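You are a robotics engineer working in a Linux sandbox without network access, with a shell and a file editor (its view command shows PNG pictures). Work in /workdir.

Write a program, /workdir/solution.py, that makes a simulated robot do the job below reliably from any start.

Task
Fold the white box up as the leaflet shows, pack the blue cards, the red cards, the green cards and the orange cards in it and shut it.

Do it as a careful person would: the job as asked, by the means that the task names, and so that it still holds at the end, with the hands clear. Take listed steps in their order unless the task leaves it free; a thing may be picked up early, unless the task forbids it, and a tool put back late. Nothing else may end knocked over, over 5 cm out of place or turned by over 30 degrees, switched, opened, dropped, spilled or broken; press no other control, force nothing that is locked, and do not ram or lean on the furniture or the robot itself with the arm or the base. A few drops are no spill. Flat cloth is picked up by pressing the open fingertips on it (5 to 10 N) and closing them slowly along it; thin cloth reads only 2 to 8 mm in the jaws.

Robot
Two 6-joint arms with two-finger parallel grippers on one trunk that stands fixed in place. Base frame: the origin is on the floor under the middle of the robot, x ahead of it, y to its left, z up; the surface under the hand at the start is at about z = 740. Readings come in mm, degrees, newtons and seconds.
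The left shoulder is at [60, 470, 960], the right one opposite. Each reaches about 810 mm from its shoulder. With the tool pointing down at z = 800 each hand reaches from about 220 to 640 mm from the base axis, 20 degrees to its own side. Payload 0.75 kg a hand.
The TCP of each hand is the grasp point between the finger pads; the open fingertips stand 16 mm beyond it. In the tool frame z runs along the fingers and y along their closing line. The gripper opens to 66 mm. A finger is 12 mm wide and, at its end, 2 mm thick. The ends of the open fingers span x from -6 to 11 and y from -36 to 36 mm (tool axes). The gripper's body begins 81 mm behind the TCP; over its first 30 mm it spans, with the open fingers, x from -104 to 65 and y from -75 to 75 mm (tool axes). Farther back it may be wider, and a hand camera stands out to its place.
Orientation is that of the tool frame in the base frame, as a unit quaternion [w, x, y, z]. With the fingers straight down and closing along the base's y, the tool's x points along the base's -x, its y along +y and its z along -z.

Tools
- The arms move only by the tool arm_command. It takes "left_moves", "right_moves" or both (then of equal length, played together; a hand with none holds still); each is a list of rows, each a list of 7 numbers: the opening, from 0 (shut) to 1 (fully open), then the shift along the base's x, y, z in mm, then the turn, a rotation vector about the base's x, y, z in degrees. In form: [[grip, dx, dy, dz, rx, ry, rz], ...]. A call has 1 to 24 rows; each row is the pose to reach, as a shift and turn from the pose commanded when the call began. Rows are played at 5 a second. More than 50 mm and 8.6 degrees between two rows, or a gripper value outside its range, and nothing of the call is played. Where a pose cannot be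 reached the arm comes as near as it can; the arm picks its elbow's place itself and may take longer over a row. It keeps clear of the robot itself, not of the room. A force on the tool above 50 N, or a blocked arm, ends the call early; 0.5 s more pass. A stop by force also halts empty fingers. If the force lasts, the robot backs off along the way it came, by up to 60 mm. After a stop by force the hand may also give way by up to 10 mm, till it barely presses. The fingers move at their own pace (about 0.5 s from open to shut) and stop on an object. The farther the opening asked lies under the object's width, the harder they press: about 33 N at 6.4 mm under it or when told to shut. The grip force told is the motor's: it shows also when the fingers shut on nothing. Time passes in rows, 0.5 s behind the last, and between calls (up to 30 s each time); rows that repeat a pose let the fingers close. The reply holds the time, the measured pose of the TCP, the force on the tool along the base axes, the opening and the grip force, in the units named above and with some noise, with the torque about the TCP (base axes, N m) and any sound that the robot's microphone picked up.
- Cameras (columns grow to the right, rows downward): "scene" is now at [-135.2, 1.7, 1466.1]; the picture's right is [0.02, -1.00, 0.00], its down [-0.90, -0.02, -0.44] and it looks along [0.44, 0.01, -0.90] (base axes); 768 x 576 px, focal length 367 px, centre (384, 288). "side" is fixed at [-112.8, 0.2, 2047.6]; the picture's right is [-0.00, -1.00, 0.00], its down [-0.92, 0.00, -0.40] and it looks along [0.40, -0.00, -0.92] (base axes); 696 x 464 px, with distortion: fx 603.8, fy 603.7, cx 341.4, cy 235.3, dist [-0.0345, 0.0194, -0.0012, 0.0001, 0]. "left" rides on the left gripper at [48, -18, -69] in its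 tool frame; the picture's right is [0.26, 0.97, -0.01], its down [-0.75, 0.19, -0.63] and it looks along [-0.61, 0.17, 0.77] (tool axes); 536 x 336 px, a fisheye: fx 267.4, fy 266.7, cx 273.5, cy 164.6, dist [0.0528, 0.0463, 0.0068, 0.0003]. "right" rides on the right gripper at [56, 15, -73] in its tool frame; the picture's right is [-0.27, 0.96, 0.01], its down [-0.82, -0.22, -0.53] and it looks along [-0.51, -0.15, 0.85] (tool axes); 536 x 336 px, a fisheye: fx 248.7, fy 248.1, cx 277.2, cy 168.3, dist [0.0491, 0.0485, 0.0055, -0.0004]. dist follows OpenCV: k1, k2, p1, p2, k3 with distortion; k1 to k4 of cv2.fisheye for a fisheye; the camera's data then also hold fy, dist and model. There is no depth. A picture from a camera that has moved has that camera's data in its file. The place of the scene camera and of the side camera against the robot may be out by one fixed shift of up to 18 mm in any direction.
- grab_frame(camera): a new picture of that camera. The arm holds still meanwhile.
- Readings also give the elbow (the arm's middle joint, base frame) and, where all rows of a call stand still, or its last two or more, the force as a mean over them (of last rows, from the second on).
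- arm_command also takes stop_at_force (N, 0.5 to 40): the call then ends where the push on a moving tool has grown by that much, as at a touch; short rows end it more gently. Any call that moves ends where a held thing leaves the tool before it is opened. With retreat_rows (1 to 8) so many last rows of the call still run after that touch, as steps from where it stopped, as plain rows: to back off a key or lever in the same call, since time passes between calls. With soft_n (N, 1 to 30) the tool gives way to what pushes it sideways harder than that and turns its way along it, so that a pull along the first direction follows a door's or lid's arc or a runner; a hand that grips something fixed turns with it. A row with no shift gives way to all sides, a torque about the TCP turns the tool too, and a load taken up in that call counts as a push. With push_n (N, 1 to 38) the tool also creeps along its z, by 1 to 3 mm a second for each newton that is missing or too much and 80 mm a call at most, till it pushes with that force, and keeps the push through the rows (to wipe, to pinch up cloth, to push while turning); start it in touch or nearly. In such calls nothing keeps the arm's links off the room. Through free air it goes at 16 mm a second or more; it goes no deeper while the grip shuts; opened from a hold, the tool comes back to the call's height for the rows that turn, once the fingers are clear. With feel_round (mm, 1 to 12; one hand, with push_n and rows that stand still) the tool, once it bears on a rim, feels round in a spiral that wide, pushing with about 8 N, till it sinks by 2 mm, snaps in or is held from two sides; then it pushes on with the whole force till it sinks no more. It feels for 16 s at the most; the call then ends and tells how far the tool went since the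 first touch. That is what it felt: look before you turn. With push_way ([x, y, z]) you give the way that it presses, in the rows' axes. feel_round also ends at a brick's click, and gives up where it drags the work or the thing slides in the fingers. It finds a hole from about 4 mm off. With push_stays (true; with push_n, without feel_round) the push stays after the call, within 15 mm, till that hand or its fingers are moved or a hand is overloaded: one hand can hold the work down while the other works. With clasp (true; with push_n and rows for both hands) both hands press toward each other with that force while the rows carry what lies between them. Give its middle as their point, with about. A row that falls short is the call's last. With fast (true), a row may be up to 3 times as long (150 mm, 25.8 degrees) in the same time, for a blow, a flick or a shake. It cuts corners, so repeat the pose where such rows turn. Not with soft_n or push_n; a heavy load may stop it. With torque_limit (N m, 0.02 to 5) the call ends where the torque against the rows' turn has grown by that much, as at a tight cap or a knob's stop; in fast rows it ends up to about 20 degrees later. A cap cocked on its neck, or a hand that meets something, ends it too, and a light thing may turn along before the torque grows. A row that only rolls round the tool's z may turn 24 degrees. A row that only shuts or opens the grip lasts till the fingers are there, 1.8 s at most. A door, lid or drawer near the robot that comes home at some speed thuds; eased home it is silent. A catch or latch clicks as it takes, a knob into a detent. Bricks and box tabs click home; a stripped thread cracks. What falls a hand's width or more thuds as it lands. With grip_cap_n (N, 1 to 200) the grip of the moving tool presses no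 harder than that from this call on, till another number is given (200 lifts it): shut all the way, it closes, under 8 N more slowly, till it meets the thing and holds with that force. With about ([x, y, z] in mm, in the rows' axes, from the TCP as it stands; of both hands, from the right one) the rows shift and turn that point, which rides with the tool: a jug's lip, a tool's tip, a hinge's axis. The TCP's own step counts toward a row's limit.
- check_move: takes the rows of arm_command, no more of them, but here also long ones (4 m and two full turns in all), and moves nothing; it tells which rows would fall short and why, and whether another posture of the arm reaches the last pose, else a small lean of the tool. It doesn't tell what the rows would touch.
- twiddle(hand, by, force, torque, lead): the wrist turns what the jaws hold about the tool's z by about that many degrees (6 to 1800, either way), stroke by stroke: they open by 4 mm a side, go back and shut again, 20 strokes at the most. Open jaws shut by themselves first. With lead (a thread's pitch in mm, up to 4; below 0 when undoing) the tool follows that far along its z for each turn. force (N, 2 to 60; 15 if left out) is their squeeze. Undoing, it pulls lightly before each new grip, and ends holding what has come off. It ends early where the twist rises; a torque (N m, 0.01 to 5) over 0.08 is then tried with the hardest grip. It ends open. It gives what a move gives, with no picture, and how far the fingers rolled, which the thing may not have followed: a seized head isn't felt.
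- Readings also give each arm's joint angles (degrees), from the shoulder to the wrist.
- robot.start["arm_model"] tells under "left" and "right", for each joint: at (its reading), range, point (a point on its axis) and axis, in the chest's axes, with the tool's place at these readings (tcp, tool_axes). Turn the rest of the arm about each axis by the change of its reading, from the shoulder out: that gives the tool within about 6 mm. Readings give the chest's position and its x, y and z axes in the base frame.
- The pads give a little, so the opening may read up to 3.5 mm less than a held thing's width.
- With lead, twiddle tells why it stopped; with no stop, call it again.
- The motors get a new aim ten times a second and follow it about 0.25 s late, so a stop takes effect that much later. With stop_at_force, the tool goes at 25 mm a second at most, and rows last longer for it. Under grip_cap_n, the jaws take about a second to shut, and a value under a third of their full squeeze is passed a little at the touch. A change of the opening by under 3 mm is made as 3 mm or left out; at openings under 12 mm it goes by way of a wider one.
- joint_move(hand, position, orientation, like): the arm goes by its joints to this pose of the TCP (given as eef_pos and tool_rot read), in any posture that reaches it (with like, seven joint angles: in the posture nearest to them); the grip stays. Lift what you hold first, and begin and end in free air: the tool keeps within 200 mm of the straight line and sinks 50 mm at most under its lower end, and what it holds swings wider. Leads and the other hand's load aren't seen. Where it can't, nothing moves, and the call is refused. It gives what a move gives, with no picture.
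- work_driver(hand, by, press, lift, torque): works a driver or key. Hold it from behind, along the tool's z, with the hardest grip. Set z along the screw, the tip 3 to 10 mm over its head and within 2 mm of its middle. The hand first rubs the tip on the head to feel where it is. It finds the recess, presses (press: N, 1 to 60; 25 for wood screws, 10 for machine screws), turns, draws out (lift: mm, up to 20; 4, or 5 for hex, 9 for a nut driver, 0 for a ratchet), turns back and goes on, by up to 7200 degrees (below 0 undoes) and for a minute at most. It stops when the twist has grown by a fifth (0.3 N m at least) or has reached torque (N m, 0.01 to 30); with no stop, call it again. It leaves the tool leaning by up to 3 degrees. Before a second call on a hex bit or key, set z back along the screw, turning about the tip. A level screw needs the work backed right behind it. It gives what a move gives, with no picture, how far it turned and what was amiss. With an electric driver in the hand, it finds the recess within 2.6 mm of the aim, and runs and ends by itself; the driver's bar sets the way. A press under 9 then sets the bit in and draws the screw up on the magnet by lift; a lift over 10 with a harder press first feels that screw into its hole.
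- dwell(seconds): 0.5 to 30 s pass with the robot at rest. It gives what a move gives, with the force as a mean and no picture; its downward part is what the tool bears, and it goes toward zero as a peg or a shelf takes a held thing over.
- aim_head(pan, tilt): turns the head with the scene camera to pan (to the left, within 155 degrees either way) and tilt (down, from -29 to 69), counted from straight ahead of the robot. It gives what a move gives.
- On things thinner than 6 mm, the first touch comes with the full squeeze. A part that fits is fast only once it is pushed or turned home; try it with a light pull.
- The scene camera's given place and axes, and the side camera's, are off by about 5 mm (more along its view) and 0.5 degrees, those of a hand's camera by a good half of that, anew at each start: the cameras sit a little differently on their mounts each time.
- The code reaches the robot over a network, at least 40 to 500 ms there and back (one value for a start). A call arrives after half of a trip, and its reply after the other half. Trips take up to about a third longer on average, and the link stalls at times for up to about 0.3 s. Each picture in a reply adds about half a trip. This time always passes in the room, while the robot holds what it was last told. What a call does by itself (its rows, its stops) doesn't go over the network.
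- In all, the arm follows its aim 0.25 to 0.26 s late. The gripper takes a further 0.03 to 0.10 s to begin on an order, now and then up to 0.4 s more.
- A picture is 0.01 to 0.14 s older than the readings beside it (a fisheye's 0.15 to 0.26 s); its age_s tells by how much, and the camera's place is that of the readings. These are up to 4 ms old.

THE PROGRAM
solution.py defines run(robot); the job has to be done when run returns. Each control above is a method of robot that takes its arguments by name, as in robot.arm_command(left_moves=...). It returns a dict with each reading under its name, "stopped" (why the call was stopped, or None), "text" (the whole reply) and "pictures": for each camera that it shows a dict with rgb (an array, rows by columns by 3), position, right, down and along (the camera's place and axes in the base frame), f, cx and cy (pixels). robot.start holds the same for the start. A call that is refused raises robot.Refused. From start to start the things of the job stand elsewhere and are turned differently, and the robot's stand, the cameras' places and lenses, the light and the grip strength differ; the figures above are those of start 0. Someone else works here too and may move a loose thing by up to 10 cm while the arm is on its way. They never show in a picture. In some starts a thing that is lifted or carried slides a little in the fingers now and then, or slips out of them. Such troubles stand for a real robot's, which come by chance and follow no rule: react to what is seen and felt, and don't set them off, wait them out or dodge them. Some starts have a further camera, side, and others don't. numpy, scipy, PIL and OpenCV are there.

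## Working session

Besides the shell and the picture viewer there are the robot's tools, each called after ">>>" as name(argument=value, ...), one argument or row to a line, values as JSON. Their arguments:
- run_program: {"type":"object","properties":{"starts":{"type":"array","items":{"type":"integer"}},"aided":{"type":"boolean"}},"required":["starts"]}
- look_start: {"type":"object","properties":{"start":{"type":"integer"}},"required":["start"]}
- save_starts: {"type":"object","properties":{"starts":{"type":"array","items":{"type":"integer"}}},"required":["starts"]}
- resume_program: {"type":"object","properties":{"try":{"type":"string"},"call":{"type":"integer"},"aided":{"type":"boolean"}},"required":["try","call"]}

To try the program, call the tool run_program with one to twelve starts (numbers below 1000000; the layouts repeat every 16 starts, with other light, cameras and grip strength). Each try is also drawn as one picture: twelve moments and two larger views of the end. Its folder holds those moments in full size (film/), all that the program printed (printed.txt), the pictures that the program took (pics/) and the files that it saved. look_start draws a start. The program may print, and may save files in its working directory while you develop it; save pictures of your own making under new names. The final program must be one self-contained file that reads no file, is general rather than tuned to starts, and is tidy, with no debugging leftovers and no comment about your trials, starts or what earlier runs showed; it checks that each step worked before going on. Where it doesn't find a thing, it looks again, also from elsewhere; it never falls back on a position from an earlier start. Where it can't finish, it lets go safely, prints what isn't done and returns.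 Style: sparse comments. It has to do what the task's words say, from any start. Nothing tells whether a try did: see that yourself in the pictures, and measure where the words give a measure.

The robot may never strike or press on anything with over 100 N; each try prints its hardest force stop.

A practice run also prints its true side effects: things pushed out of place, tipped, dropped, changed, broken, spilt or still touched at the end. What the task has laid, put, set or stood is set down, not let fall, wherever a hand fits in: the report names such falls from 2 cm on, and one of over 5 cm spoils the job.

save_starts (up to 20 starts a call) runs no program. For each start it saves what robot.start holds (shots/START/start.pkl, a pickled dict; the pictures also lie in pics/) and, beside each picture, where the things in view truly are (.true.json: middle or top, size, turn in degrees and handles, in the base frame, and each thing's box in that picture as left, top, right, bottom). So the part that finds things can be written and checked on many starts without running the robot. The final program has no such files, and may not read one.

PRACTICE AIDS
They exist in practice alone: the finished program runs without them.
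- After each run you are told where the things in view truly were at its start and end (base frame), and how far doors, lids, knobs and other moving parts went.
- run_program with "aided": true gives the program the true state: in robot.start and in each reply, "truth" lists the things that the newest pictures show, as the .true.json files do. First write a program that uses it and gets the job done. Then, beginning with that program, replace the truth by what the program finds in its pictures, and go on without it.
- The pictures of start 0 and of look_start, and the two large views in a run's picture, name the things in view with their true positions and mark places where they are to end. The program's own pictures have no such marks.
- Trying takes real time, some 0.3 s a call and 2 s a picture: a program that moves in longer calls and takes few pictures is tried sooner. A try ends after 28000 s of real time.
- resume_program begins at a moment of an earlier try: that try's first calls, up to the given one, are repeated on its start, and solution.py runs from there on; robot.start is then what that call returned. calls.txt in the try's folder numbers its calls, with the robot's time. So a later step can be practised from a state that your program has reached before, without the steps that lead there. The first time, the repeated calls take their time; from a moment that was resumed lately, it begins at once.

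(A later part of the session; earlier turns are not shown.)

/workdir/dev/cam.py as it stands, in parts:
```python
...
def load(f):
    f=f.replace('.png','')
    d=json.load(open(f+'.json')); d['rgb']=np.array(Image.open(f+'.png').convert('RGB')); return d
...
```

```bash
cd /workdir && cat src/a_core.py src/b_vision.py
```

```text
"""Fold the white mailer box, pack the four card packs in it and shut it.

Lengths are in mm, angles in degrees, forces in N.  The box frame has u away
from the robot, v toward the lid and z up from the table; it is mirrored where
the lid lies to the right, so that one set of moves serves both ways round.
"""
import cv2
import numpy as np
from scipy.optimize import least_squares
from scipy.spatial.transform import Rotation

HANDS = ('left', 'right')
UP = np.array([0.0, 0.0, 1.0])
TABLE_Z = 740.0
OPEN = 66.0
TIP = np.array([3.2, 0.0, 16.0])
inv = np.linalg.inv
norm = np.linalg.norm


class Trouble(Exception):
    """A step that could not be done."""


# ---------------------------------------------------------------- geometry

def sin(a):
    return np.sin(np.radians(a))


def cos(a):
    return np.cos(np.radians(a))


def heading(v):
    return np.degrees(np.arctan2(v[1], v[0]))


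def wrap(a, period=360):
    return (a + period / 2) % period - period / 2


def unit(v):
    v = np.asarray(v, float)
    return v / (norm(v, axis=-1, keepdims=True) + 1e-12)


def rot(vector):
    return Rotation.from_rotvec(vector, degrees=True).as_matrix()


def turn_of(matrix):
    return Rotation.from_matrix(matrix).as_rotvec(degrees=True)


def frame(position=(0, 0, 0), axes=np.eye(3)):
    out = np.eye(4)
    out[:3, :3] = axes
    out[:3, 3] = position
    return out


def squared_up(columns):
    u, _, v = np.linalg.svd(np.array(columns, float).T)
    return u @ v


def apply(pose, points):
    return np.asarray(points, float) @ pose[:3, :3].T + pose[:3, 3]


def nudge(twist, pivot):
    axes = rot(twist[3:])
    return frame(twist[:3] + pivot - axes @ pivot, axes)


def difference(a, b):
    return np.r_[a[:3, 3] - b[:3, 3], turn_of(a[:3, :3] @ b[:3, :3].T)]


def attitude(lean_u, lean_v, spin):
    """Tool axes for a hand leaning that way; at spin 0 its camera is on the -u side."""
    z = -unit([sin(lean_u) / cos(lean_u), sin(lean_v) / cos(lean_v), 1])
    y = unit(np.cross(z, [-cos(spin), -sin(spin), 0]))
    return np.array([np.cross(y, z), y, z]).T


def read_pose(reply, hand):
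    w, x, y, z = reply[hand + '_tool_rot']
    return frame(reply[hand + '_eef_pos'], Rotation.from_quat([x, y, z, w]).as_matrix())


class Aim:
    """A tool pose with an opening and the force that the tool is to exert there."""

    def __init__(self, pose, gap, force=(0, 0, 0)):
        self.pose, self.gap, self.force = pose, gap, np.array(force, float)

    @classmethod
    def at(cls, where, point, stance, gap, finger=0, force=(0, 0, 0)):
        """Puts a fingertip (finger: its side on the tool's y) on a point of a frame."""
        axes = attitude(*stance)
        tip = TIP + [0, finger * gap / 2, 0]
        local = frame(point - axes @ tip + UP * 5 * abs(axes[2, 0]), axes)
        mirror = np.diag([1, np.sign(np.linalg.det(where)), 1, 1])
        return cls(where @ local @ mirror, gap, where[:3, :3] @ force)

    def moved(self, shift=(0, 0, 0), gap=None, force=(0, 0, 0)):
        return Aim(frame(shift) @ self.pose, self.gap if gap is None else gap, force)

    def toward(self, other, t):
        step = difference(other.pose, self.pose) * t
        return Aim(nudge(step, self.pose[:3, 3]) @ self.pose,
                   self.gap + (other.gap - self.gap) * t,
                   self.force + (other.force - self.force) * t)


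# -------------------------------------------------------------------- arms

class Arm:
    """Kinematics of one arm, with its sag, friction and softness."""

    JOINTS = [0, 1, 3, 4, 5, 6]
    FRICTION = np.array([0.25, 0.75, 0.43, 0.17, 0.17, 0.33])
    SOFTNESS = np.degrees(1e-3) / np.array([95.0, 265.0, 220.0, 60.0, 75.0, 20.0])

    def __init__(self, start, hand):
        model = start['arm_model'][hand]
        chest = np.array(start['chest position'])
        self.hand = hand
        self.side = 1 if hand == 'left' else -1
        self.home = np.array(model['at'])[self.JOINTS]
        self.points = np.array(model['point'])[self.JOINTS] + chest
        self.axes = unit(np.array(model['axis'])[self.JOINTS])
        self.limits = np.array(model['range'])[self.JOINTS]
        self.tool = frame(model['tcp'] + chest, squared_up(model['tool_axes']))
        self.offset = np.zeros(6)
        self.mount = np.eye(4)
        self.trim = np.zeros(6)
        self.sense = np.zeros(6)
        self.read(start)
        self.q = self.measured
        self.aim = Aim(self.forward(self.q), self.gap)
        self.command = self.forward(self.q - 0.72 * self.sag(*self.chain(self.q)[:2]))

    def chain(self, q):
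        """Tool pose, Jacobian and the joints' places."""
        turns = rot(self.axes * (q - self.home)[:, None])
        axes, points = np.empty((6, 3)), np.empty((6, 3))
        turned, shift = np.eye(3), np.zeros(3)
        for j in range(6):
            axes[j], points[j] = turned @ self.axes[j], turned @ self.points[j] + shift
            turned = turned @ turns[j]
            shift = points[j] - turned @ self.points[j]
        pose = frame(shift, turned) @ self.tool
        return pose, np.vstack([np.cross(axes, pose[:3, 3] - points).T, axes.T]), points

    def forward(self, q):
        return self.chain(q)[0]

    def inverse(self, pose, q):
        for _ in range(40):
            now, jacobian, _ = self.chain(q)
            error = difference(pose, now)
            if abs(error).max() < 0.01:
                return q
            error[3:] = np.radians(error[3:])
            step = np.degrees(np.linalg.solve(jacobian, error))
            q = q + step * min(1, 20 / abs(step).max())
        return None

    @staticmethod
    def sag(pose, jacobian):
        hand = -np.cross(jacobian[3:].T, pose[:3, 2])[:, 2]
        wrist = (-jacobian[2] - 200 * hand) / 300
        return np.array([0, 0.9 * wrist[1] - 0.3 * wrist[2] + 0.25 * hand[1],
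                         0.7 * wrist[2], 0.55 * hand[3], 0.5 * hand[4], 0])

    def read(self, reply):
        self.reading = read_pose(reply, self.hand)
        angles = np.array(reply[self.hand + '_joint angles'])[self.JOINTS]
        finer = self.inverse(self.reading, angles)
        self.measured = angles if finer is None else finer
        self.gap = reply[self.hand + '_finger_gap']

    @property
    def pose(self):
        return self.forward(self.measured + self.offset)

    def order(self, aim):
        """The pose to command next so that the tool truly follows the aim."""
        q = self.inverse(aim.pose, self.q)
        if q is None:
            raise Trouble(f'a place is out of the {self.hand} arm\'s reach')
        self.sense = np.clip(self.sense + (q - self.q) / 0.2, -1, 1)
        self.q, self.aim = q, aim
        pose, jacobian, _ = self.chain(q)
        load = np.r_[aim.force, np.cross(pose[:3, :3] @ TIP, aim.force)]
        return self.forward(q - self.offset - self.sag(pose, jacobian) + self.trim
                            + self.FRICTION * self.sense + self.SOFTNESS * (load @ jacobian))


# ----------------------------------------------------------------- the box

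def blank_panels():
    """name: (parent, point on the crease, outward direction, outline of the flat panel)"""
    def both(half):
        return half + [(-u, v) for u, v in half[::-1]]

    panels = {
        'floor': (None, (0, 0), (0, 0), both([(106.5, -81.5), (106.5, 81.5)])),
        'front': ('floor', (0, -81.5), (0, -1), both([(108, -130.8), (108, -81.5)])),
        'top': ('front', (0, -130.8), (0, -1), both([(103.5, -137.5), (103.5, -130.8)])),
        'inner': ('top', (0, -137.5), (0, -1), both([
            (41.3, -183), (44, -186.1), (74.5, -186.1), (77.3, -183), (101.5, -183),
            (103.5, -137.5)])),
        'back': ('floor', (0, 81.5), (0, 1), both([(106.8, 81.5), (106.8, 130.6)])),
        'lid': ('back', (0, 130.6), (0, 1), both([(102, 130.6), (102, 283.5)])),
        'flap': ('lid', (0, 283.5), (0, 1), both([(97.6, 283.5), (85.1, 324.5)])),
    }
    pairs = {
        'side': ('floor', (106.5, 0), (1, 0),
                 [(106.5, -78.3), (155.7, -78.3), (155.7, 78.3), (106.5, 78.3)]),
        'front ear': ('side', (132, -78.3), (0, -1),
                      [(110, -78.3), (110, -137), (143.5, -137), (153.6, -117), (153.6, -78.3)]),
        'back ear': ('side', (132, 78.3), (0, 1),
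                     [(153.8, 78.3), (153.8, 113), (143.8, 133), (110, 133), (110, 78.3)]),
        'wing': ('lid', (102, 207), (1, 0),
                 [(102, 134.4), (111.4, 137), (119.6, 142.2), (127.9, 151.2), (136.1, 164),
                  (143.9, 179.7), (143.9, 260.5), (102, 277.5)]),
    }
    for end, s in ENDS.items():
        for name, (parent, point, outward, outline) in pairs.items():
            panels[f'{end} {name}'] = (
                f'{end} side' if parent == 'side' else parent, (s * point[0], point[1]),
                (s * outward[0], outward[1]), [(s * u, v) for u, v in outline][::s])
    return panels


ENDS = {'far': 1, 'near': -1}
BOARD = 3.0
PANELS = blank_panels()
NAMES = list(PANELS)
SLOTS = [[(u, -72.2), (u + 37, -72.2), (u + 37, -77), (u, -77)] for u in (-77, 40)]
MAP_ORIGIN = np.array([-170.0, -200.0])


def panel_maps():
    maps = np.zeros((len(NAMES), 1080, 680), np.uint8)
    for image, name in zip(maps, NAMES):
        cv2.fillPoly(image, [np.int32(np.round((PANELS[name][3] - MAP_ORIGIN) * 2))], 1)
    return maps


def edge_samples(spacing=4.0):
    rows = []
    outlines = [(k, PANELS[name][3], 0) for k, name in enumerate(NAMES)]
    for k, outline, slot in outlines + [(0, outline, 1) for outline in SLOTS]:
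        corners = np.array(outline, float)
        for a, b in zip(corners, np.roll(corners, -1, 0)):
            length = norm(b - a)
            if length > 4.5:
                count, along = max(1, int((length - 3) / spacing)), unit(b - a)
                for s in (np.arange(count) - (count - 1) / 2) * spacing:
                    rows.append((k, slot, *((a + b) / 2 + s * along), 0, along[1], -along[0], 0))
    rows = np.array(rows)
    return rows[:, 0].astype(int), rows[:, 1] > 0, rows[:, 2:5], rows[:, 5:]


def carries(hinge, name):
    return name is not None and (name == hinge or carries(hinge, PANELS[name][0]))


PANEL_MAPS = panel_maps()
EDGE_PANEL, EDGE_OF_SLOT, EDGE_POINT, EDGE_NORMAL = edge_samples()
CARRIED = {hinge: np.array([carries(hinge, name) for name in NAMES]) for hinge in NAMES}


def crease(name):
    """A point on a panel's crease, its outward direction and its axis, on the flat blank."""
    _, point, outward, _ = PANELS[name]
    outward = np.array([*outward, 0.0])
    return np.array([*point, BOARD / 2]), outward, np.cross(outward, UP)


class Box:
    def __init__(self, pose, angles=None):
        self.pose = pose
        self.angles = dict(angles or dict.fromkeys(NAMES[1:], 0.0))

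    def bent(self, angles):
        return Box(self.pose, {**self.angles, **angles})

    def frames(self):
        """For each panel, the map from the flat blank to the room."""
        out = {'floor': self.pose}
        for name in NAMES[1:]:
            point, _, axis = crease(name)
            fold = nudge(np.r_[0, 0, 0, axis * self.angles[name]], point)
            out[name] = out[PANELS[name][0]] @ fold
        return out


# ------------------------------------------------------------------ seeing

class View:
    """A picture with its camera's pose, and how far that pose may be out."""

    def __init__(self, picture):
        self.data = picture
        self.pose = frame(picture['position'],
                          squared_up([picture[k] for k in ('right', 'down', 'along')]))
        self.pivot = self.pose[:3, 3]
        self.doubt = (0.3, 0.02)
        self.rgb = rgb = np.asarray(picture['rgb'], np.float32)
        paleness = np.log((2 * rgb[..., 2] + 10) / (rgb[..., 0] + rgb[..., 1] + 10))
        self.layers = np.dstack([rgb[..., 2], paleness, rgb.max(2)])
        self.white = np.percentile(rgb[..., 2], 97)

    def pixels(self, points):
        d = self.data
        x, y, z = np.moveaxis((points - self.pose[:3, 3]) @ self.pose[:3, :3], -1, 0)
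        k = d.get('dist')
        if d.get('model') == 'fisheye':
            r = np.hypot(x, y) + 1e-9
            t = np.arctan2(r, z)
            scale = t * np.polyval([*k[::-1], 1], t * t) / r
            a, b = x * scale, y * scale
        else:
            a, b = x / np.maximum(z, 1), y / np.maximum(z, 1)
            if k is not None:
                r = a * a + b * b
                scale = np.polyval([k[4], k[1], k[0], 1], r)
                a, b = (a * scale + 2 * k[2] * a * b + k[3] * (r + 2 * a * a),
                        b * scale + 2 * k[3] * a * b + k[2] * (r + 2 * b * b))
        return np.stack([d['cx'] + d['f'] * a, d['cy'] + (d.get('fy') or d['f']) * b], -1)

    def shows(self, pixels, margin=5):
        size = np.array(self.rgb.shape[1::-1])
        return ((pixels > margin) & (pixels < size - 1 - margin)).all(-1)

    def across(self, points, along, outward):
        """Pixels of points on edges, and the edges' outward normals in the picture."""
        p = self.pixels(points)
        n = unit((self.pixels(points + along) - p)[:, ::-1] * [1, -1])
        return p, n * np.sign((n * (self.pixels(points + outward) - p)).sum(1))[:, None]


def sample(image, pixels):
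    pixels = np.float32(pixels)
    return cv2.remap(image, pixels[..., 0], pixels[..., 1], cv2.INTER_LINEAR)


def first_hit(frames, eye, points, skip):
    """How far along the rays from the eye to the points (1 there) a panel is met."""
    nearest = np.full(len(points), np.inf)
    for k, pose in enumerate(frames):
        back = inv(pose)
        a = apply(back, eye)
        ray = apply(back, points) - a
        for level in (0, BOARD):
            t = (level - a[2]) / (ray[:, 2] + 1e-9)
            cell = np.clip((a[:2] + t[:, None] * ray[:, :2] - MAP_ORIGIN) * 2 + 0.5,
                           0, [679, 1079]).astype(int)
            hit = (PANEL_MAPS[k, cell[:, 1], cell[:, 0]] > 0) & (t > 0) & (skip != k)
            nearest[hit] = np.minimum(nearest[hit], t[hit])
    return nearest


def outline_in(view, box):
    """Edge points of the box that stand against its surroundings in a view."""
    frames = np.array([*box.frames().values()])
    eye = view.pose[:3, 3]
    height = np.array([apply(inv(pose), eye)[2] for pose in frames])[EDGE_PANEL]
    axes, origin = frames[EDGE_PANEL, :3, :3], frames[EDGE_PANEL, :3, 3]
    flat = EDGE_POINT + np.outer(height > BOARD / 2, UP * BOARD)
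    points = np.einsum('nij,nj->ni', axes, flat) + origin
    outward = np.einsum('nij,nj->ni', axes, EDGE_NORMAL)
    along = np.cross(outward, axes[:, :, 2])
    distance = norm(points - eye, axis=1)
    beside = unit(np.cross(along, points - eye))
    facing = (beside * outward).sum(1)
    beside *= (np.sign(facing) * distance * 3.5 / view.data['f'])[:, None]
    keep = view.shows(view.pixels(points)) & (abs(facing) > 0.12)
    keep &= first_hit(frames, eye, points, EDGE_PANEL) > 1 - 1 / distance
    keep &= EDGE_OF_SLOT | np.isinf(first_hit(frames, eye, points + beside, EDGE_PANEL))
    return (EDGE_PANEL[keep], points[keep],
            *view.across(points[keep], along[keep], outward[keep]))


def edge_strength(view, pixels, normals, reach):
    """Along each normal: how strongly white board gives way to something else."""
    steps = np.arange(-reach - 3, reach + 3.1, 0.5)
    profile = sample(view.layers, pixels[:, None] + normals[:, None] * steps[:, None])
    blue, pale, bright = np.moveaxis(profile, -1, 0)
    slope = (blue[:, 4:-8] - blue[:, 8:-4]) / view.white
    board = (blue[:, :-12] > 0.4 * view.white) & (pale[:, :-12] - pale[:, 12:] > 0.08)
    lit = bright[:, 12:] > 0.25 * view.white
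    return steps[6:-6], slope, slope * (board & lit)


def find_edges(view, pixels, normals, reach):
    steps, slope, strength = edge_strength(view, pixels, normals, reach)
    rows = np.arange(len(pixels))
    best = np.clip((strength * (1 - 0.3 * abs(steps) / reach)).argmax(1), 1, len(steps) - 2)
    a, b, c = (slope[rows, best + k] for k in (-1, 0, 1))
    found = (strength[rows, best] > 0.04) & (b >= a) & (b >= c)
    return found, steps[best] + 0.25 * (a - c) / (a - 2 * b + c - 1e-9)


class Fit:
    """Moves a box, some of its creases and the cameras till its outline lies on the edges seen."""

    def __init__(self, views, box, doubt, hinges=None, reaches=(12, 8, 5, 3)):
        self.views, self.box, self.hinges = views, box, list(hinges or {})
        doubts = [*doubt, *(hinges or {}).values()]
        self.size = len(doubts)
        for view in views:
            doubts += list(np.repeat(view.doubt, 3))
        self.prior = np.array(doubts, float) ** -2
        self.total = np.zeros(len(doubts))
        for reach in reaches:
            matches = [self.match(view, reach) for view in views]
            for k in range(6):
                self.improve(matches, max(0.6, reach / 3 * 0.65 ** k))
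        good = [m[0][abs(self.misfit(v, m)) < 1.2] for v, m in zip(views, matches)]
        self.counts = [len(g) for g in good]
        self.support = dict(zip(NAMES, np.bincount(np.concatenate(good), minlength=len(NAMES))))
        self.spread = np.sqrt(np.diag(inv(self.information)))

    def match(self, view, reach):
        panel, points, pixels, normals = outline_in(view, self.box)
        if len(panel) == 0:
            return panel, points, pixels, normals
        found, shift = find_edges(view, pixels, normals, reach)
        back = inv(np.array([*self.box.frames().values()]))[panel]
        flat = np.einsum('nij,nj->ni', back[:, :3, :3], points) + back[:, :3, 3]
        return panel[found], flat[found], (pixels + normals * shift[:, None])[found], normals[found]

    def placed(self, panel, flat):
        poses = np.array([*self.box.frames().values()])[panel]
        return np.einsum('nij,nj->ni', poses[:, :3, :3], flat) + poses[:, :3, 3]

    def misfit(self, view, match):
        panel, flat, seen, normals = match
        return ((seen - view.pixels(self.placed(panel, flat))) * normals).sum(1)

    def improve(self, matches, scale):
        frames = self.box.frames()
        centre = self.box.pose[:3, 3]
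        mirror = np.sign(np.linalg.det(self.box.pose))
        self.information, pull = np.diag(self.prior), -self.prior * self.total
        for k, (view, (panel, flat, seen, normals)) in enumerate(zip(self.views, matches)):
            points = self.placed(panel, flat)
            pixels = view.pixels(points)
            error = ((seen - pixels) * normals).sum(1)
            slope = np.stack([((view.pixels(points + d * 0.01) - pixels) * normals).sum(1) * 100
                              for d in np.eye(3)], 1)
            rows = np.zeros((len(points), len(self.total)))
            rows[:, :6] = np.c_[slope, np.radians(np.cross(points - centre, slope))]
            for j, name in enumerate(self.hinges):
                point, _, axis = crease(name)
                moment = np.cross(points - apply(frames[name], point), slope)
                rows[:, 6 + j] = (np.radians(moment @ (frames[name][:3, :3] @ axis))
                                  * mirror * CARRIED[name][panel])
            own = self.size + 6 * k
            rows[:, own:own + 6] = -np.c_[slope, np.radians(np.cross(points - view.pivot, slope))]
            weight = scale ** 2 / (scale ** 2 + error ** 2 / 2) ** 2
            self.information += (rows.T * weight) @ rows
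            pull += (rows.T * weight) @ error
        step = np.linalg.solve(self.information, pull)
        self.total += step
        self.box = Box(nudge(step[:6], centre) @ self.box.pose, self.box.angles).bent(
            {name: self.box.angles[name] + step[6 + j] for j, name in enumerate(self.hinges)})
        for view, twist in zip(self.views, step[self.size:].reshape(-1, 6)):
            view.pose = nudge(twist, view.pivot) @ view.pose


def table_grid(height, cell):
    x, y = np.mgrid[120:920:cell, -680:680:cell]
    return np.dstack([x, y, np.full(x.shape, height)])


def find_blank(view):
    """The flat blank anywhere on the table, or None."""
    cell, half = 4, 90
    grid = table_grid(TABLE_Z, cell)
    top = sample(view.layers[..., 0], view.pixels(grid))
    top = cv2.copyMakeBorder(top, half, half, half, half, cv2.BORDER_REPLICATE)
    guesses = []
    for mirror in (1, -1):
        scores = []
        for yaw in range(-90, 90, 3):
            axes = rot(UP * yaw) @ np.diag([1, mirror, 1])
            shape = np.zeros((2 * half + 1,) * 2, np.float32)
            for *_, outline in PANELS.values():
                corners = np.array(outline) @ axes[:2, :2].T / cell + half
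                cv2.fillPoly(shape, [np.int32(np.round(corners[:, ::-1]))], 1)
            score = cv2.matchTemplate(top, shape - cv2.blur(shape, (9, 9)), cv2.TM_CCORR)
            at = np.unravel_index(score.argmax(), score.shape)
            scores.append((score[at], frame(grid[at], axes)))
        guess = max(scores, key=lambda s: s[0])[1]
        guesses.append(Fit([view], Box(guess), (20, 20, 15, 0.5, 0.5, 5), reaches=(8, 5, 3, 3)))
    best = max(guesses, key=lambda fit: fit.counts[0])
    return best.box if best.counts[0] > 170 else None


def finger_shift(view, tool):
    """The shift of a hand camera that lays the open fingers on their picture."""
    depth, width = np.linspace(2, 50, 13), np.linspace(-0.3, 6.7, 6)
    edge = np.c_[-1.8 - 0.21 * depth, 0 * depth, TIP[2] - depth]
    end = np.c_[width, 0 * width, 0 * width + TIP[2]]
    points = np.vstack([np.vstack([edge, end]) + [0, s * OPEN / 2, 0] for s in (1, -1)])
    along = np.array(([(0.21, 0, 1)] * len(edge) + [(1, 0, 0)] * len(end)) * 2)
    outward = np.array(([(-1, 0, 0)] * len(edge) + [(0, 0, 1)] * len(end)) * 2)
    _, normals = view.across(apply(tool, points), along @ tool[:3, :3].T, outward @ tool[:3, :3].T)
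    bright = np.minimum(view.layers[..., 2], np.float32(np.percentile(view.layers[..., 2], 70)))
    shift = np.zeros(3)
    for step, count, reach in ((1, 10, 2), (0.4, 4, 1.2), (0.12, 4, 1)):
        span = slice(-count, count + 1)
        shifts = shift + np.mgrid[span, span, span].reshape(3, -1).T * step
        pixels = view.pixels(apply(tool, points - shifts[:, None]))
        image = cv2.GaussianBlur(bright, (0, 0), 0.6 * reach)
        outer, inner = (sample(image, pixels + s * reach * normals) for s in (1, -1))
        shift = shifts[((outer - inner) / np.sqrt(outer + inner + 20)).mean(1).argmax()]
    return shift
```

```bash
cd /workdir && cat src/c_rig.py src/d_job.py dev/hook.py dev/e3.py
```

```text
# --------------------------------------------------------------- the robot

class Rig:
    """Moves both arms and takes pictures, in one calibrated frame."""

    def __init__(self, robot):
        self.robot = robot
        self.arms = {hand: Arm(robot.start, hand) for hand in HANDS}
        self.fixed = {name: np.eye(4) for name in ('scene', 'side')
                      if name in robot.start['pictures']}
        self.heard = ''

    def take(self, reply):
        self.heard += reply['text']
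        for arm in self.arms.values():
            arm.read(reply)
        return reply

    def move(self, paths, step=25.0, rest=0, **options):
        """Plays aims for one or both arms; False if the robot broke off."""
        rows = {}
        for arm, aims in paths.items():
            rows[arm], last = [], arm.aim
            for aim in aims:
                change = difference(aim.pose, last.pose)
                count = 1 + int(max(norm(change[:3]) / step, norm(change[3:]) / 6.5,
                                    norm(aim.force - last.force) / 8))
                rows[arm] += [last.toward(aim, (k + 1) / count) for k in range(count)]
                last = aim
        length = max(map(len, rows.values())) + rest
        for begin in range(0, length, 24):
            moves = {}
            for arm, aims in rows.items():
                part = [aims[min(k, len(aims) - 1)] for k in range(begin, min(begin + 24, length))]
                poses = [arm.order(aim) for aim in part]
                moves[arm.hand + '_moves'] = [
                    [float(np.clip(aim.gap / OPEN, 0, 1)), *difference(pose, arm.command).tolist()]
                    for aim, pose in zip(part, poses)]
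                arm.command = poses[-1]
            if self.take(self.robot.arm_command(**moves, **options))['stopped']:
                return False
        return True

    def settle(self, arm, tolerance=1.0):
        """In free air, trims the command till the tool is on its aim."""
        for _ in range(3):
            if norm(difference(arm.pose, arm.aim.pose)[:3]) < tolerance:
                return
            error = arm.q - arm.measured - arm.offset
            sense = np.clip(arm.sense + error / 0.15, -1, 1)
            arm.trim = np.clip(arm.trim + 0.7 * error, -1.5, 1.5)
            arm.sense = sense
            self.move({arm: [arm.aim]})

    def picture(self, camera):
        return View(self.robot.grab_frame(camera=camera)['pictures'][camera])

    def view(self, camera):
        view = self.picture(camera)
        if camera in self.fixed:
            view.pose = self.fixed[camera] @ view.pose
        else:
            arm = self.arms[camera]
            view.pose = arm.pose @ arm.mount @ inv(arm.reading) @ view.pose
            view.pivot, view.doubt = arm.pose[:3, 3], (1.5, 0.4)
        return view


# ----------------------------------------------------------------- the job

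class Job:
    def __init__(self, robot):
        self.rig = Rig(robot)
        self.box = None

    def aim(self, *args, **options):
        return Aim.at(self.box.pose, *args, **options)

    def parked(self, arm):
        return Aim.at(np.eye(4), (250, 400 * arm.side, 960), (0, 0, 0), OPEN)

    def survey(self):
        rig = self.rig
        rig.move({arm: [self.parked(arm)] for arm in rig.arms.values()}, step=35)
        rig.take(rig.robot.aim_head(pan=0, tilt=52))
        self.box = find_blank(rig.view('scene'))
        if self.box is None:
            raise Trouble('the flat box was not found')
        order = HANDS if np.linalg.det(self.box.pose) > 0 else HANDS[::-1]
        self.lid_arm, self.front_arm = (rig.arms[hand] for hand in order)

    def calibrate(self):
        """Uses the flat blank as a target to bring both arms and all cameras into one frame."""
        rig, sights = self.rig, []
        for name in rig.fixed:
            view = rig.picture(name)
            told = view.pose
            view.pivot, view.doubt = self.box.pose[:3, 3], (20, 0.6)
            if Fit([view], self.box, [1e-3] * 6, reaches=(20, 12, 6, 3, 3)).counts[0] > 120:
                sights.append((name, None, told, inv(self.box.pose) @ view.pose))
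        for arm, s, v in ((self.front_arm, -1, -70), (self.lid_arm, 1, 170)):
            stops = [((-30, v, 110), (-15, 15 * s, 0)), ((60, v, 70), (-15, 30 * s, 45 * s)),
                     ((50, v + 30 * s, 60), (-5, 35 * s, 90 * s)), ((-90, v, 70), (-10, 20 * s, 90 * s)),
                     ((-70, v + 50 * s, 60), (0, 5 * s, 0)), ((-20, v - 30 * s, 90), (-25, 20 * s, -45 * s)),
                     ((-30, v + 30 * s, 80), (-10, 10 * s, -90 * s))]
            error = np.eye(4)
            for k, (point, stance) in enumerate(stops):
                rig.move({arm: [self.aim(point, stance, OPEN)]}, step=35, rest=2)
                view = rig.picture(arm.hand)
                if k == 0:
                    arm.mount = frame(finger_shift(view, arm.reading))
                camera = arm.mount @ inv(arm.reading) @ view.pose
                view.pose = arm.pose @ camera
                view.pivot, view.doubt = arm.pose[:3, 3], (12, 3)
                view.pose = error @ view.pose
                fit = Fit([view], self.box, [1e-3] * 6, reaches=(40, 30, 16, 8, 5, 3))
                DBG('cal', arm.hand, fit.counts, fit.spread[6:], fit.total[6:])
                if fit.counts[0] > 60 and fit.spread[6:9].max() < 1:
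                    seen = view.pose @ inv(camera)
                    error = frame(difference(seen, arm.pose)[:3])
                    sights.append((arm.hand, arm.measured, None, inv(self.box.pose) @ seen))
            rig.move({arm: [self.parked(arm)]}, step=35)
        self.adjust(sights)

    def adjust(self, sights):
        rig, centre = self.rig, self.box.pose[:3, 3]
        prior = np.array([20, 20, 20, 0.3, 0.3, 2] + [0.6, 0.8, 0.8, 2, 2, 2, 0.35, 0.35, 0.35] * 2)
        level = np.r_[0, 0, 0, np.degrees(np.cross(self.box.pose[:3, 2], UP)), np.zeros(18)]

        def misfits(x):
            pose, rows = nudge(x[:6], centre) @ self.box.pose, []
            for name, q, _, seen in sights:
                if name in HANDS:
                    own = x[6:].reshape(2, 9)[HANDS.index(name)]
                    tool = rig.arms[name].forward(q + own[:6]) @ frame(axes=rot(own[6:]))
                    rows.append(difference(pose @ seen, tool) / [1.3, 1.3, 1.3, 0.3, 0.3, 0.3])
            return np.r_[np.ravel(rows), (x - level) / prior]

        x = least_squares(misfits, level, loss='soft_l1', f_scale=2, x_scale=prior).x
        DBG('adjust', x, misfits(x)[:-24].reshape(-1, 6).std(0))
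        pose = nudge(x[:6], centre) @ self.box.pose
        for hand, own in zip(HANDS, x[6:].reshape(2, 9)):
            arm = rig.arms[hand]
            arm.offset, arm.mount = own[:6], frame(axes=rot(own[6:])) @ arm.mount
            arm.q = arm.q + arm.offset
            arm.aim = Aim(arm.forward(arm.q), arm.aim.gap)
        rig.fixed = {name: pose @ seen @ inv(told) for name, _, told, seen in sights
                     if name not in HANDS}
        self.box = Box(pose)


import pickle, base64, zlib, traceback
np.set_printoptions(precision=1, suppress=True, linewidth=220)
_LOG = open('log.txt', 'w')
_S = dict(n=0, truth={}, log=[])
def DBG(*a):
    print(_S['n'], *[round(float(x), 1) if isinstance(x, (float, np.floating)) else x for x in a], file=_LOG, flush=True)
_SHORT = lambda n: n.replace('white box ', '').replace('right ', 'R').replace('left ', 'L').replace('front ear', 'fe').replace('back ear', 'be').replace('lid wing', 'wing').replace(' wall', '').replace('wall ', '').replace('lid flap', 'flap')
def TRUTH():
    t = _S['truth']
    if 'white box' not in t: return ''
    b = t['white box']
    return '| T %s y%d t%d ' % ([int(v) for v in b['centre']], b['yaw'], b['tilt']) + ' '.join('%s=%.0f' % (_SHORT(k), v['now']) for k, v in sorted(t.items()) if abs(v.get('now', 0)) > 1.5)
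def SHOW(job, tag, arm, finger=0):
    Bi = inv(job.box.pose); tip = TIP + [0, finger * np.sign(np.linalg.det(Bi)) * arm.gap / 2, 0]
    DBG(tag, arm.hand[0], 'aim', apply(Bi @ arm.aim.pose, tip), 'got', apply(Bi @ arm.pose, tip), 'F', (Bi[:3, :3] @ _S['r'][arm.hand + '_ft_force']).round(), 'g', arm.gap, TRUTH())
class _Spy:
    def __init__(s, robot): s._r = robot; s.start = robot.start; s._see(robot.start)
    def _see(s, r):
        if 'truth' in r: _S['truth'] = {x['name']: x for x in r['truth']}
        if 'left_eef_pos' in r: _S['r'] = r
    def __getattr__(s, name):
        f = getattr(s._r, name)
        def g(**kw):
            r = f(**kw); _S['n'] += 1; s._see(r)
            for p in r['pictures'].values(): p['n'] = _S['n']
            _S['log'].append((_S['n'], name, kw, r))
            ex = [l[:260] for l in r['text'].split('\n') if not l.startswith(('left_', 'right_', 'chest', 'head pan', 'time:', 'left joints', 'right joints', 'taken', 'every row'))]
            if ex or r['stopped']: DBG('  !!', r['stopped'], ex)
            return r
        return g
_KEEP = []
def KEEP(tag, **kw): _KEEP.append((_S['n'], tag, pickle.loads(pickle.dumps(_pack(kw, {})))))
def _pack(o, memo):
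    if type(o).__name__ in globals() and type(o) is globals()[type(o).__name__] and hasattr(o, '__dict__'):
        if isinstance(o, _Spy): return ('@spy',)
        if isinstance(o, View): return ('@view', o.data.get('n'), o.pose, o.pivot, o.doubt)
        if id(o) in memo: return ('@ref', id(o))
        memo[id(o)] = 1
        return ('@obj', id(o), type(o).__name__, _pack(o.__dict__, memo))
    if isinstance(o, dict): return {k: _pack(v, memo) for k, v in o.items()}
    if isinstance(o, list): return [_pack(v, memo) for v in o]
    return o
def _unpack(o, memo):
    if isinstance(o, tuple) and o and isinstance(o[0], str) and o[0][0] == '@':
        if o[0] == '@spy': return memo['spy']
        if o[0] == '@ref': return memo[o[1]]
        if o[0] == '@view':
            if 'pics' not in memo: return None
            v = View(memo['pics'][o[1]]); v.pose, v.pivot, v.doubt = o[2:]; return v
        x = memo[o[1]] = object.__new__(globals()[o[2]]); x.__dict__.update(_unpack(o[3], memo)); return x
    if isinstance(o, dict): return {k: _unpack(v, memo) for k, v in o.items()}
    if isinstance(o, list): return [_unpack(v, memo) for v in o]
    return o
def CKPT(job, name):
    DBG('== CKPT', name, 't=%d' % _S['r']['time'], TRUTH())
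    pickle.dump((_S['n'], _pack(job, {})), open('ck_%s.pkl' % name, 'wb'))
def PIC(job, *cams):
    for c in cams: KEEP('pic', view=job.rig.view(c if isinstance(c, str) else c.hand), box=job.box)
    DBG('   pics', TRUTH())
def run(robot):
    spy = _Spy(robot)
    try:
        if RESUME:
            _S['n'], st = pickle.loads(zlib.decompress(base64.b64decode(RESUME[1])))
            job = _unpack(st, {'spy': spy})
        else: job = Job(spy)
        main(job, RESUME and RESUME[0])
    except Exception:
        DBG(traceback.format_exc()[-1200:]); print('EXC')
    finally:
        pickle.dump((_S['log'], _KEEP), open('log.pkl', 'wb'))
def main(job, resumed):
    rig = job.rig
    L, F = job.lid_arm, job.front_arm
    PIC(job, 'scene')
    now = lambda n: _S['truth']['white box ' + n]['now']
    hs, ws = (-12, 22, 90), (8, -20, -90)
    rig.move({L: [job.aim((-20, 45, 100), hs, 0), job.aim((-20, 45, 12), hs, 0)], F: [job.aim((162, -30, 100), ws, 50, 1), job.aim((162, -30, 10), ws, 50, 1)]})
    rig.move({L: [job.aim((-20, 45, 3), hs, 0), job.aim((-20, 45, 3), hs, 0, force=(0, 0, -32))]}, step=5)
    def arc(a, r, dz, N, T, down=0):
        rad = np.array([cos(a), 0, sin(a)]); tan = np.array([-sin(a), 0, cos(a)])
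        return job.aim(np.array([106.5, -30, 1.5 - dz]) + r * rad - 1.5 * tan, ws, 50, 1, -N * rad + T * tan - down * UP)
    tip = lambda: apply(inv(job.box.pose) @ F.pose, TIP + [0, F.gap / 2, 0])
    for N, T, ws in ((22, .4, (8, -20, -90)), (32, .4, (8, -20, -90))):
        rig.move({F: [job.aim((162, -30, 15), ws, 50, 1), job.aim((162, -30, 0), ws, 50, 1, (0, 0, -6))]}, step=8)
        rig.move({F: [arc(0, 49.2, 0, 6, 0, 6)]}, step=3); rig.move({F: [arc(0, 49.2, 0, N, 0, 6)], L: [job.aim((-20, 45, 3), hs, 0, force=(N - 7, 0, -32))]}, step=3); SHOW(job, 'in', F, 1); p0 = tip()
        for a in list(range(6, 31, 4)) + [35, 40, 45, 50]:
            rig.move({F: [arc(a, 49.2, 0, N, T * min(a, 20))]}, step=4)
            d = tip() - p0; DBG(a, now('right side'), 'slip', d[2] - 49.2 * sin(now('right side')), d, (job.box.pose[:3, :3].T @ _S['r']['right_ft_force']).round(), _S['truth']['white box']['tilt'])
            if a > 12 and now('right side') < a - 18: break
        rig.move({F: [arc(a, 49.2, 0, 8, 5)], L: [job.aim((-20, 45, 3), hs, 0, force=(0, 0, -32))]})
        if now('right side') > 10: break
    else: return
    PIC(job, F)
    rig.move({F: [arc(35, 49.2, 0, 0, 0), arc(30, 62, 0, 0, 0), job.aim((163, -30, 3), ws, 50, 1)]}, step=8); SHOW(job, 'off', F, 1)
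    last = 15
    for top in (75, 105, 135):
        rig.move({F: [arc(a, 49.2, 10, 5, 4) if a < 80 else arc(a, 36, 0, 0, 5) for a in range(last, top + 1, 15)]}, step=5); SHOW(job, 'arc%d' % top, F, 1)
        if top > 100: PIC(job, F)
        last = 30
        rig.move({F: [arc(a, 52, 13, 0, 0) if a < 80 else arc(a, 36, 0, 0, 0) for a in range(top, last - 1, -15)]}, step=8); SHOW(job, 'back', F, 1)
    rig.take(rig.robot.dwell(seconds=30)); SHOW(job, 'dwell', L)
    PIC(job, F, 'scene')
```

```bash
cd /workdir && ./lg | tail -40; ./m 009 3 520 54 59 62 65 66; ls start0 start0/pics runs/009_start0
```

```text
runs/009_start0 22:06
36    pics | T [396, -119, 742] y-13 t0 
41 in r aim [157.1 -30.    1.5] got [154.5 -34.2   2. ] F [22. -0.  3.] g 52.8 | T [396, -119, 742] y-14 t0 
42 6 3.9 slip -0.6 [-1.5 -2.2  2.8] [24. -1. -4.] 0
43 10 8.1 slip -0.3 [-1.8 -2.4  6.6] [25.  0. -2.] 0
44 14 11.2 slip -0.1 [-2.6 -2.6  9.4] [23.  1. -3.] 0
45 18 14.3 slip -0.4 [-3.3 -3.3 11.8] [24.  1. -4.] 0
46 22 19.1 slip -0.4 [-4.9 -3.7 15.7] [23. -0. -2.] 0
47 26 25.0 slip -0.2 [-6.8 -3.9 20.6] [23.  1.  1.] 0
48 30 28.3 slip -0.2 [-8.2 -4.  23.1] [21. -1.  1.] 0
49 35 33.6 slip -0.5 [-10.5  -4.   26.7] [18. -2.  3.] 0
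50 40 39.3 slip -0.5 [-13.1  -4.5  30.7] [20. -1.  5.] 0
51 45 43.4 slip -0.3 [-15.6  -4.2  33.5] [19. -2.  6.] 0
52 50 47.7 slip -0.3 [-18.2  -4.3  36.1] [19. -1.  7.] 0
54    pics | T [393, -120, 742] y-15 t0 Rside=49
55 off r aim [163.  -30.    4.7] got [163.1 -29.8   7.2] F [-6. -5.  2.] g 50.1 | T [393, -120, 742] y-15 t0 Rside=22
56 arc75 r aim [120.9 -30.   40.3] got [112.6 -28.2  35.4] F [10.  7. -4.] g 50.4 | T [393, -120, 742] y-15 t0 Rside=78
57 back r aim [152.3 -30.   14.9] got [152.9 -29.5  17.4] F [-6. -5.  1.] g 50.1 | T [393, -120, 742] y-15 t0 Rside=37
58 arc105 r aim [ 99.  -30.   38.3] got [ 97.4 -30.6  36.8] F [11.  6. -5.] g 50.7 | T [393, -120, 742] y-15 t0 Rside=102
59    pics | T [393, -120, 742] y-15 t0 Rside=102
60 back r aim [152.3 -30.   14.9] got [152.2 -28.6  16.8] F [-7. -4.  2.] g 50.1 | T [393, -120, 742] y-15 t0 Rside=51
61 arc135 r aim [ 82.5 -30.   29.6] got [ 83.3 -31.4  30.3] F [ 9.  5. -1.] g 50.7 | T [393, -120, 742] y-15 t0 Rside=128
62    pics | T [393, -120, 742] y-15 t0 Rside=128
63 back r aim [152.3 -30.   14.9] got [152.  -30.3  16.8] F [-6. -4.  1.] g 50.1 | T [393, -120, 742] y-15 t0 Rside=65
64 dwell l aim [-20.   45.    4.8] got [-22.6  43.6   4.5] F [ 5. -4. 32.] g 0.0 | T [393, -120, 742] y-15 t0 Rside=65
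66    pics | T [393, -120, 742] y-15 t0 Rside=65
runs/009_start0:
calls.txt
film
film.png
log.pkl
log.txt
pics
printed.txt
solution.py

start0:
pics

start0/pics:
000_left.json
000_left.png
000_right.json
000_right.png
000_scene.json
000_scene.png
000_side.json
000_side.png
```

View /workdir/pics/a.png

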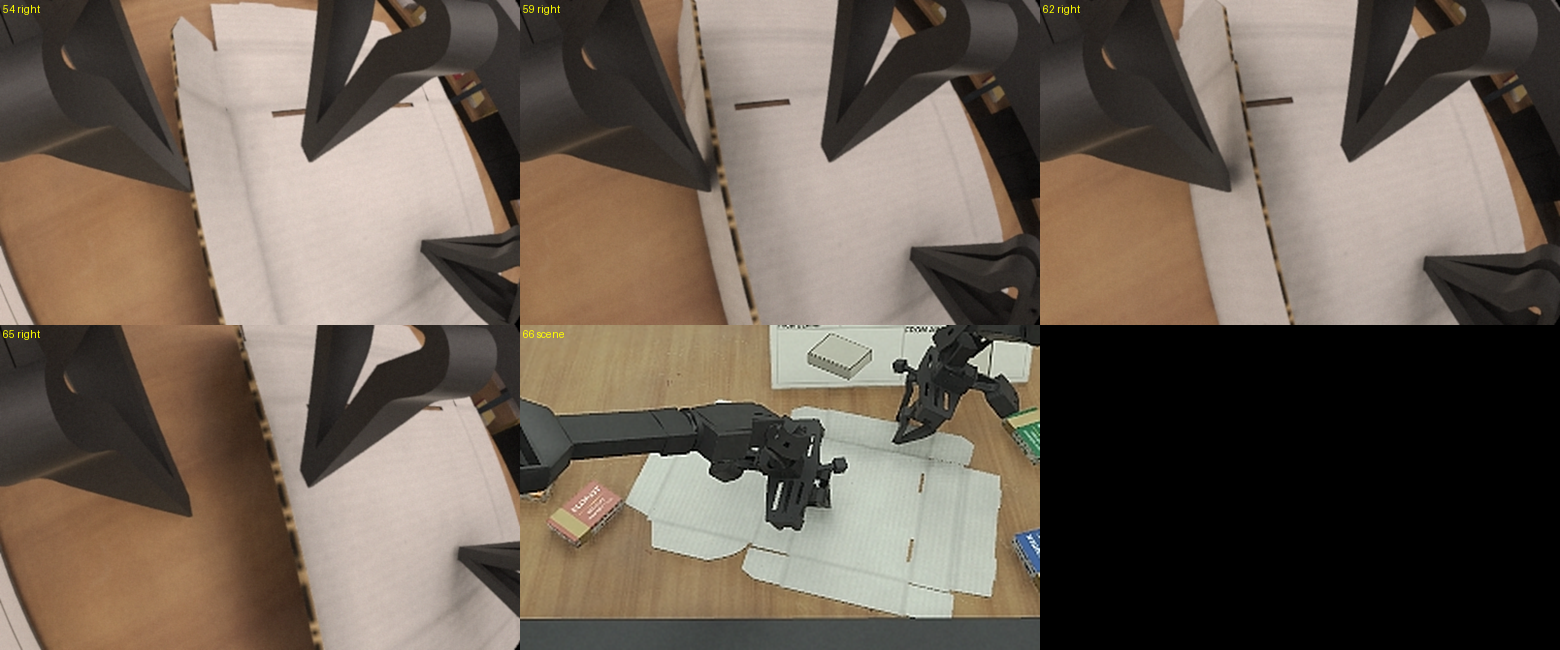

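View /workdir/start0/pics/000_side.png

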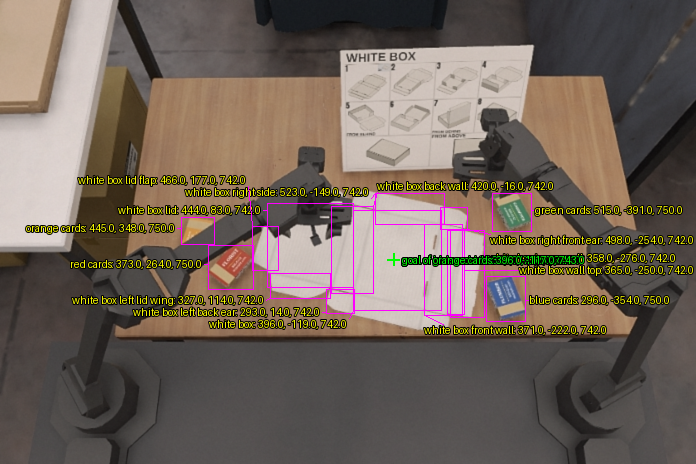

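```bash
cd /workdir && python3 -c "
import pickle,json
L=pickle.load(open('runs/009_start0/log.pkl','rb'))[0]
for x in L[-1][3]['truth']: print(json.dumps(x))
print(L[-1][3]['text'])
print(L[-3][3].keys())
"; cat runs/009_start0/printed.txt; ls shots/0 shots/0/pics
```

```text
{"name": "white box", "centre": [393.0, -120.0, 742.0], "size": [213.0, 163.0, 3.0], "yaw": -15.0, "tilt": 0, "foot_top_z": [740.0, 743.0]}
{"name": "blue cards", "centre": [296.0, -354.0, 750.0], "size": [88.0, 57.0, 19.0], "yaw": 15.0, "tilt": 0, "foot_top_z": [740.0, 760.0]}
{"name": "white box inside", "top": [393.0, -119.0, 743.0], "size": [186.0, 126.0], "yaw": -15.0}
{"name": "red cards", "centre": [373.0, 265.0, 750.0], "size": [88.0, 57.0, 19.0], "yaw": -36.0, "tilt": 0, "foot_top_z": [740.0, 760.0]}
{"name": "green cards", "centre": [515.0, -391.0, 750.0], "size": [88.0, 57.0, 19.0], "yaw": -160.0, "tilt": 0, "foot_top_z": [740.0, 760.0]}
{"name": "orange cards", "centre": [445.0, 348.0, 750.0], "size": [88.0, 57.0, 19.0], "yaw": 169.0, "tilt": 0, "foot_top_z": [740.0, 760.0]}
{"name": "white box right side", "centre": [506.0, -151.0, 764.0], "moves": "turns", "axis": [-0.26, -0.97, 0.0], "pivot": [496.0, -148.0, 742.0], "now": 65.4, "shut_open": [90.0, 0.0]}
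{"name": "white box back wall", "centre": [421.0, -18.0, 742.0], "moves": "turns", "axis": [0.97, -0.26, 0.0], "pivot": [414.0, -42.0, 742.0], "now": 0.0, "shut_open": [90.0, 0.0]}
{"name": "white box right front ear", "centre": [477.0, -255.0, 764.0], "handles": [[470.0, -276.0, 760.0]], "moves": "turns", "axis": [-0.4, 0.11, -0.91], "pivot": [485.0, -226.0, 765.0], "now": 0.0, "shut_open": [90.0, 0.0]}
{"name": "white box left back ear", "centre": [294.0, 16.0, 742.0], "handles": [[309.0, 34.0, 742.0]], "moves": "turns", "axis": [0.97, -0.26, 0.0], "pivot": [286.0, -10.0, 742.0], "now": 0.0, "shut_open": [90.0, 0.0]}
{"name": "white box left side", "centre": [266.0, -86.0, 742.0], "moves": "turns", "axis": [0.26, 0.97, 0.0], "pivot": [290.0, -92.0, 742.0], "now": 0.0, "shut_open": [90.0, 0.0]}
{"name": "white box right back ear", "centre": [533.0, -49.0, 764.0], "handles": [[537.0, -28.0, 760.0]], "moves": "turns", "axis": [0.4, -0.11, 0.91], "pivot": [526.0, -75.0, 765.0], "now": 0.1, "shut_open": [90.0, 0.0]}
{"name": "white box front wall", "centre": [365.0, -223.0, 742.0], "moves": "turns", "axis": [-0.97, 0.26, 0.0], "pivot": [372.0, -199.0, 742.0], "now": 0.0, "shut_open": [90.0, 0.0]}
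{"name": "white box lid", "centre": [447.0, 80.0, 742.0], "moves": "turns", "axis": [0.97, -0.26, 0.0], "pivot": [427.0, 6.0, 742.0], "now": -0.0, "shut_open": [90.0, 0.0]}
{"name": "white box wall top", "centre": [358.0, -250.0, 742.0], "moves": "turns", "axis": [-0.97, 0.26, 0.0], "pivot": [359.0, -246.0, 742.0], "now": -0.0, "shut_open": [90.0, 0.0]}
{"name": "white box left lid wing", "centre": [331.0, 114.0, 742.0], "handles": [[321.0, 129.0, 742.0]], "moves": "turns", "axis": [0.26, 0.97, 0.0], "pivot": [349.0, 107.0, 742.0], "now": 0.0, "shut_open": [90.0, 0.0]}
taken
dict_keys(['stopped', 'text', 'time', 'left_eef_pos', 'left_tool_rot', 'left_ft_force', 'left_mean force', 'left_wrist_torque', 'left_finger_gap', 'left_finger_force', 'left_joint angles', 'left_elbow', 'right_eef_pos', 'right_tool_rot', 'right_ft_force', 'right_mean force', 'right_wrist_torque', 'right_finger_gap', 'right_finger_force', 'right_joint angles', 'right_elbow', 'chest position', 'chest axes', 'head pan, tilt', 'truth', 'pictures'])
shots/0:
pics
start.pkl

shots/0/pics:
000_left.json
000_left.png
000_left.true.json
000_right.json
000_right.png
000_right.true.json
000_scene.json
000_scene.png
000_scene.true.json
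000_side.json
000_side.png
000_side.true.json
```

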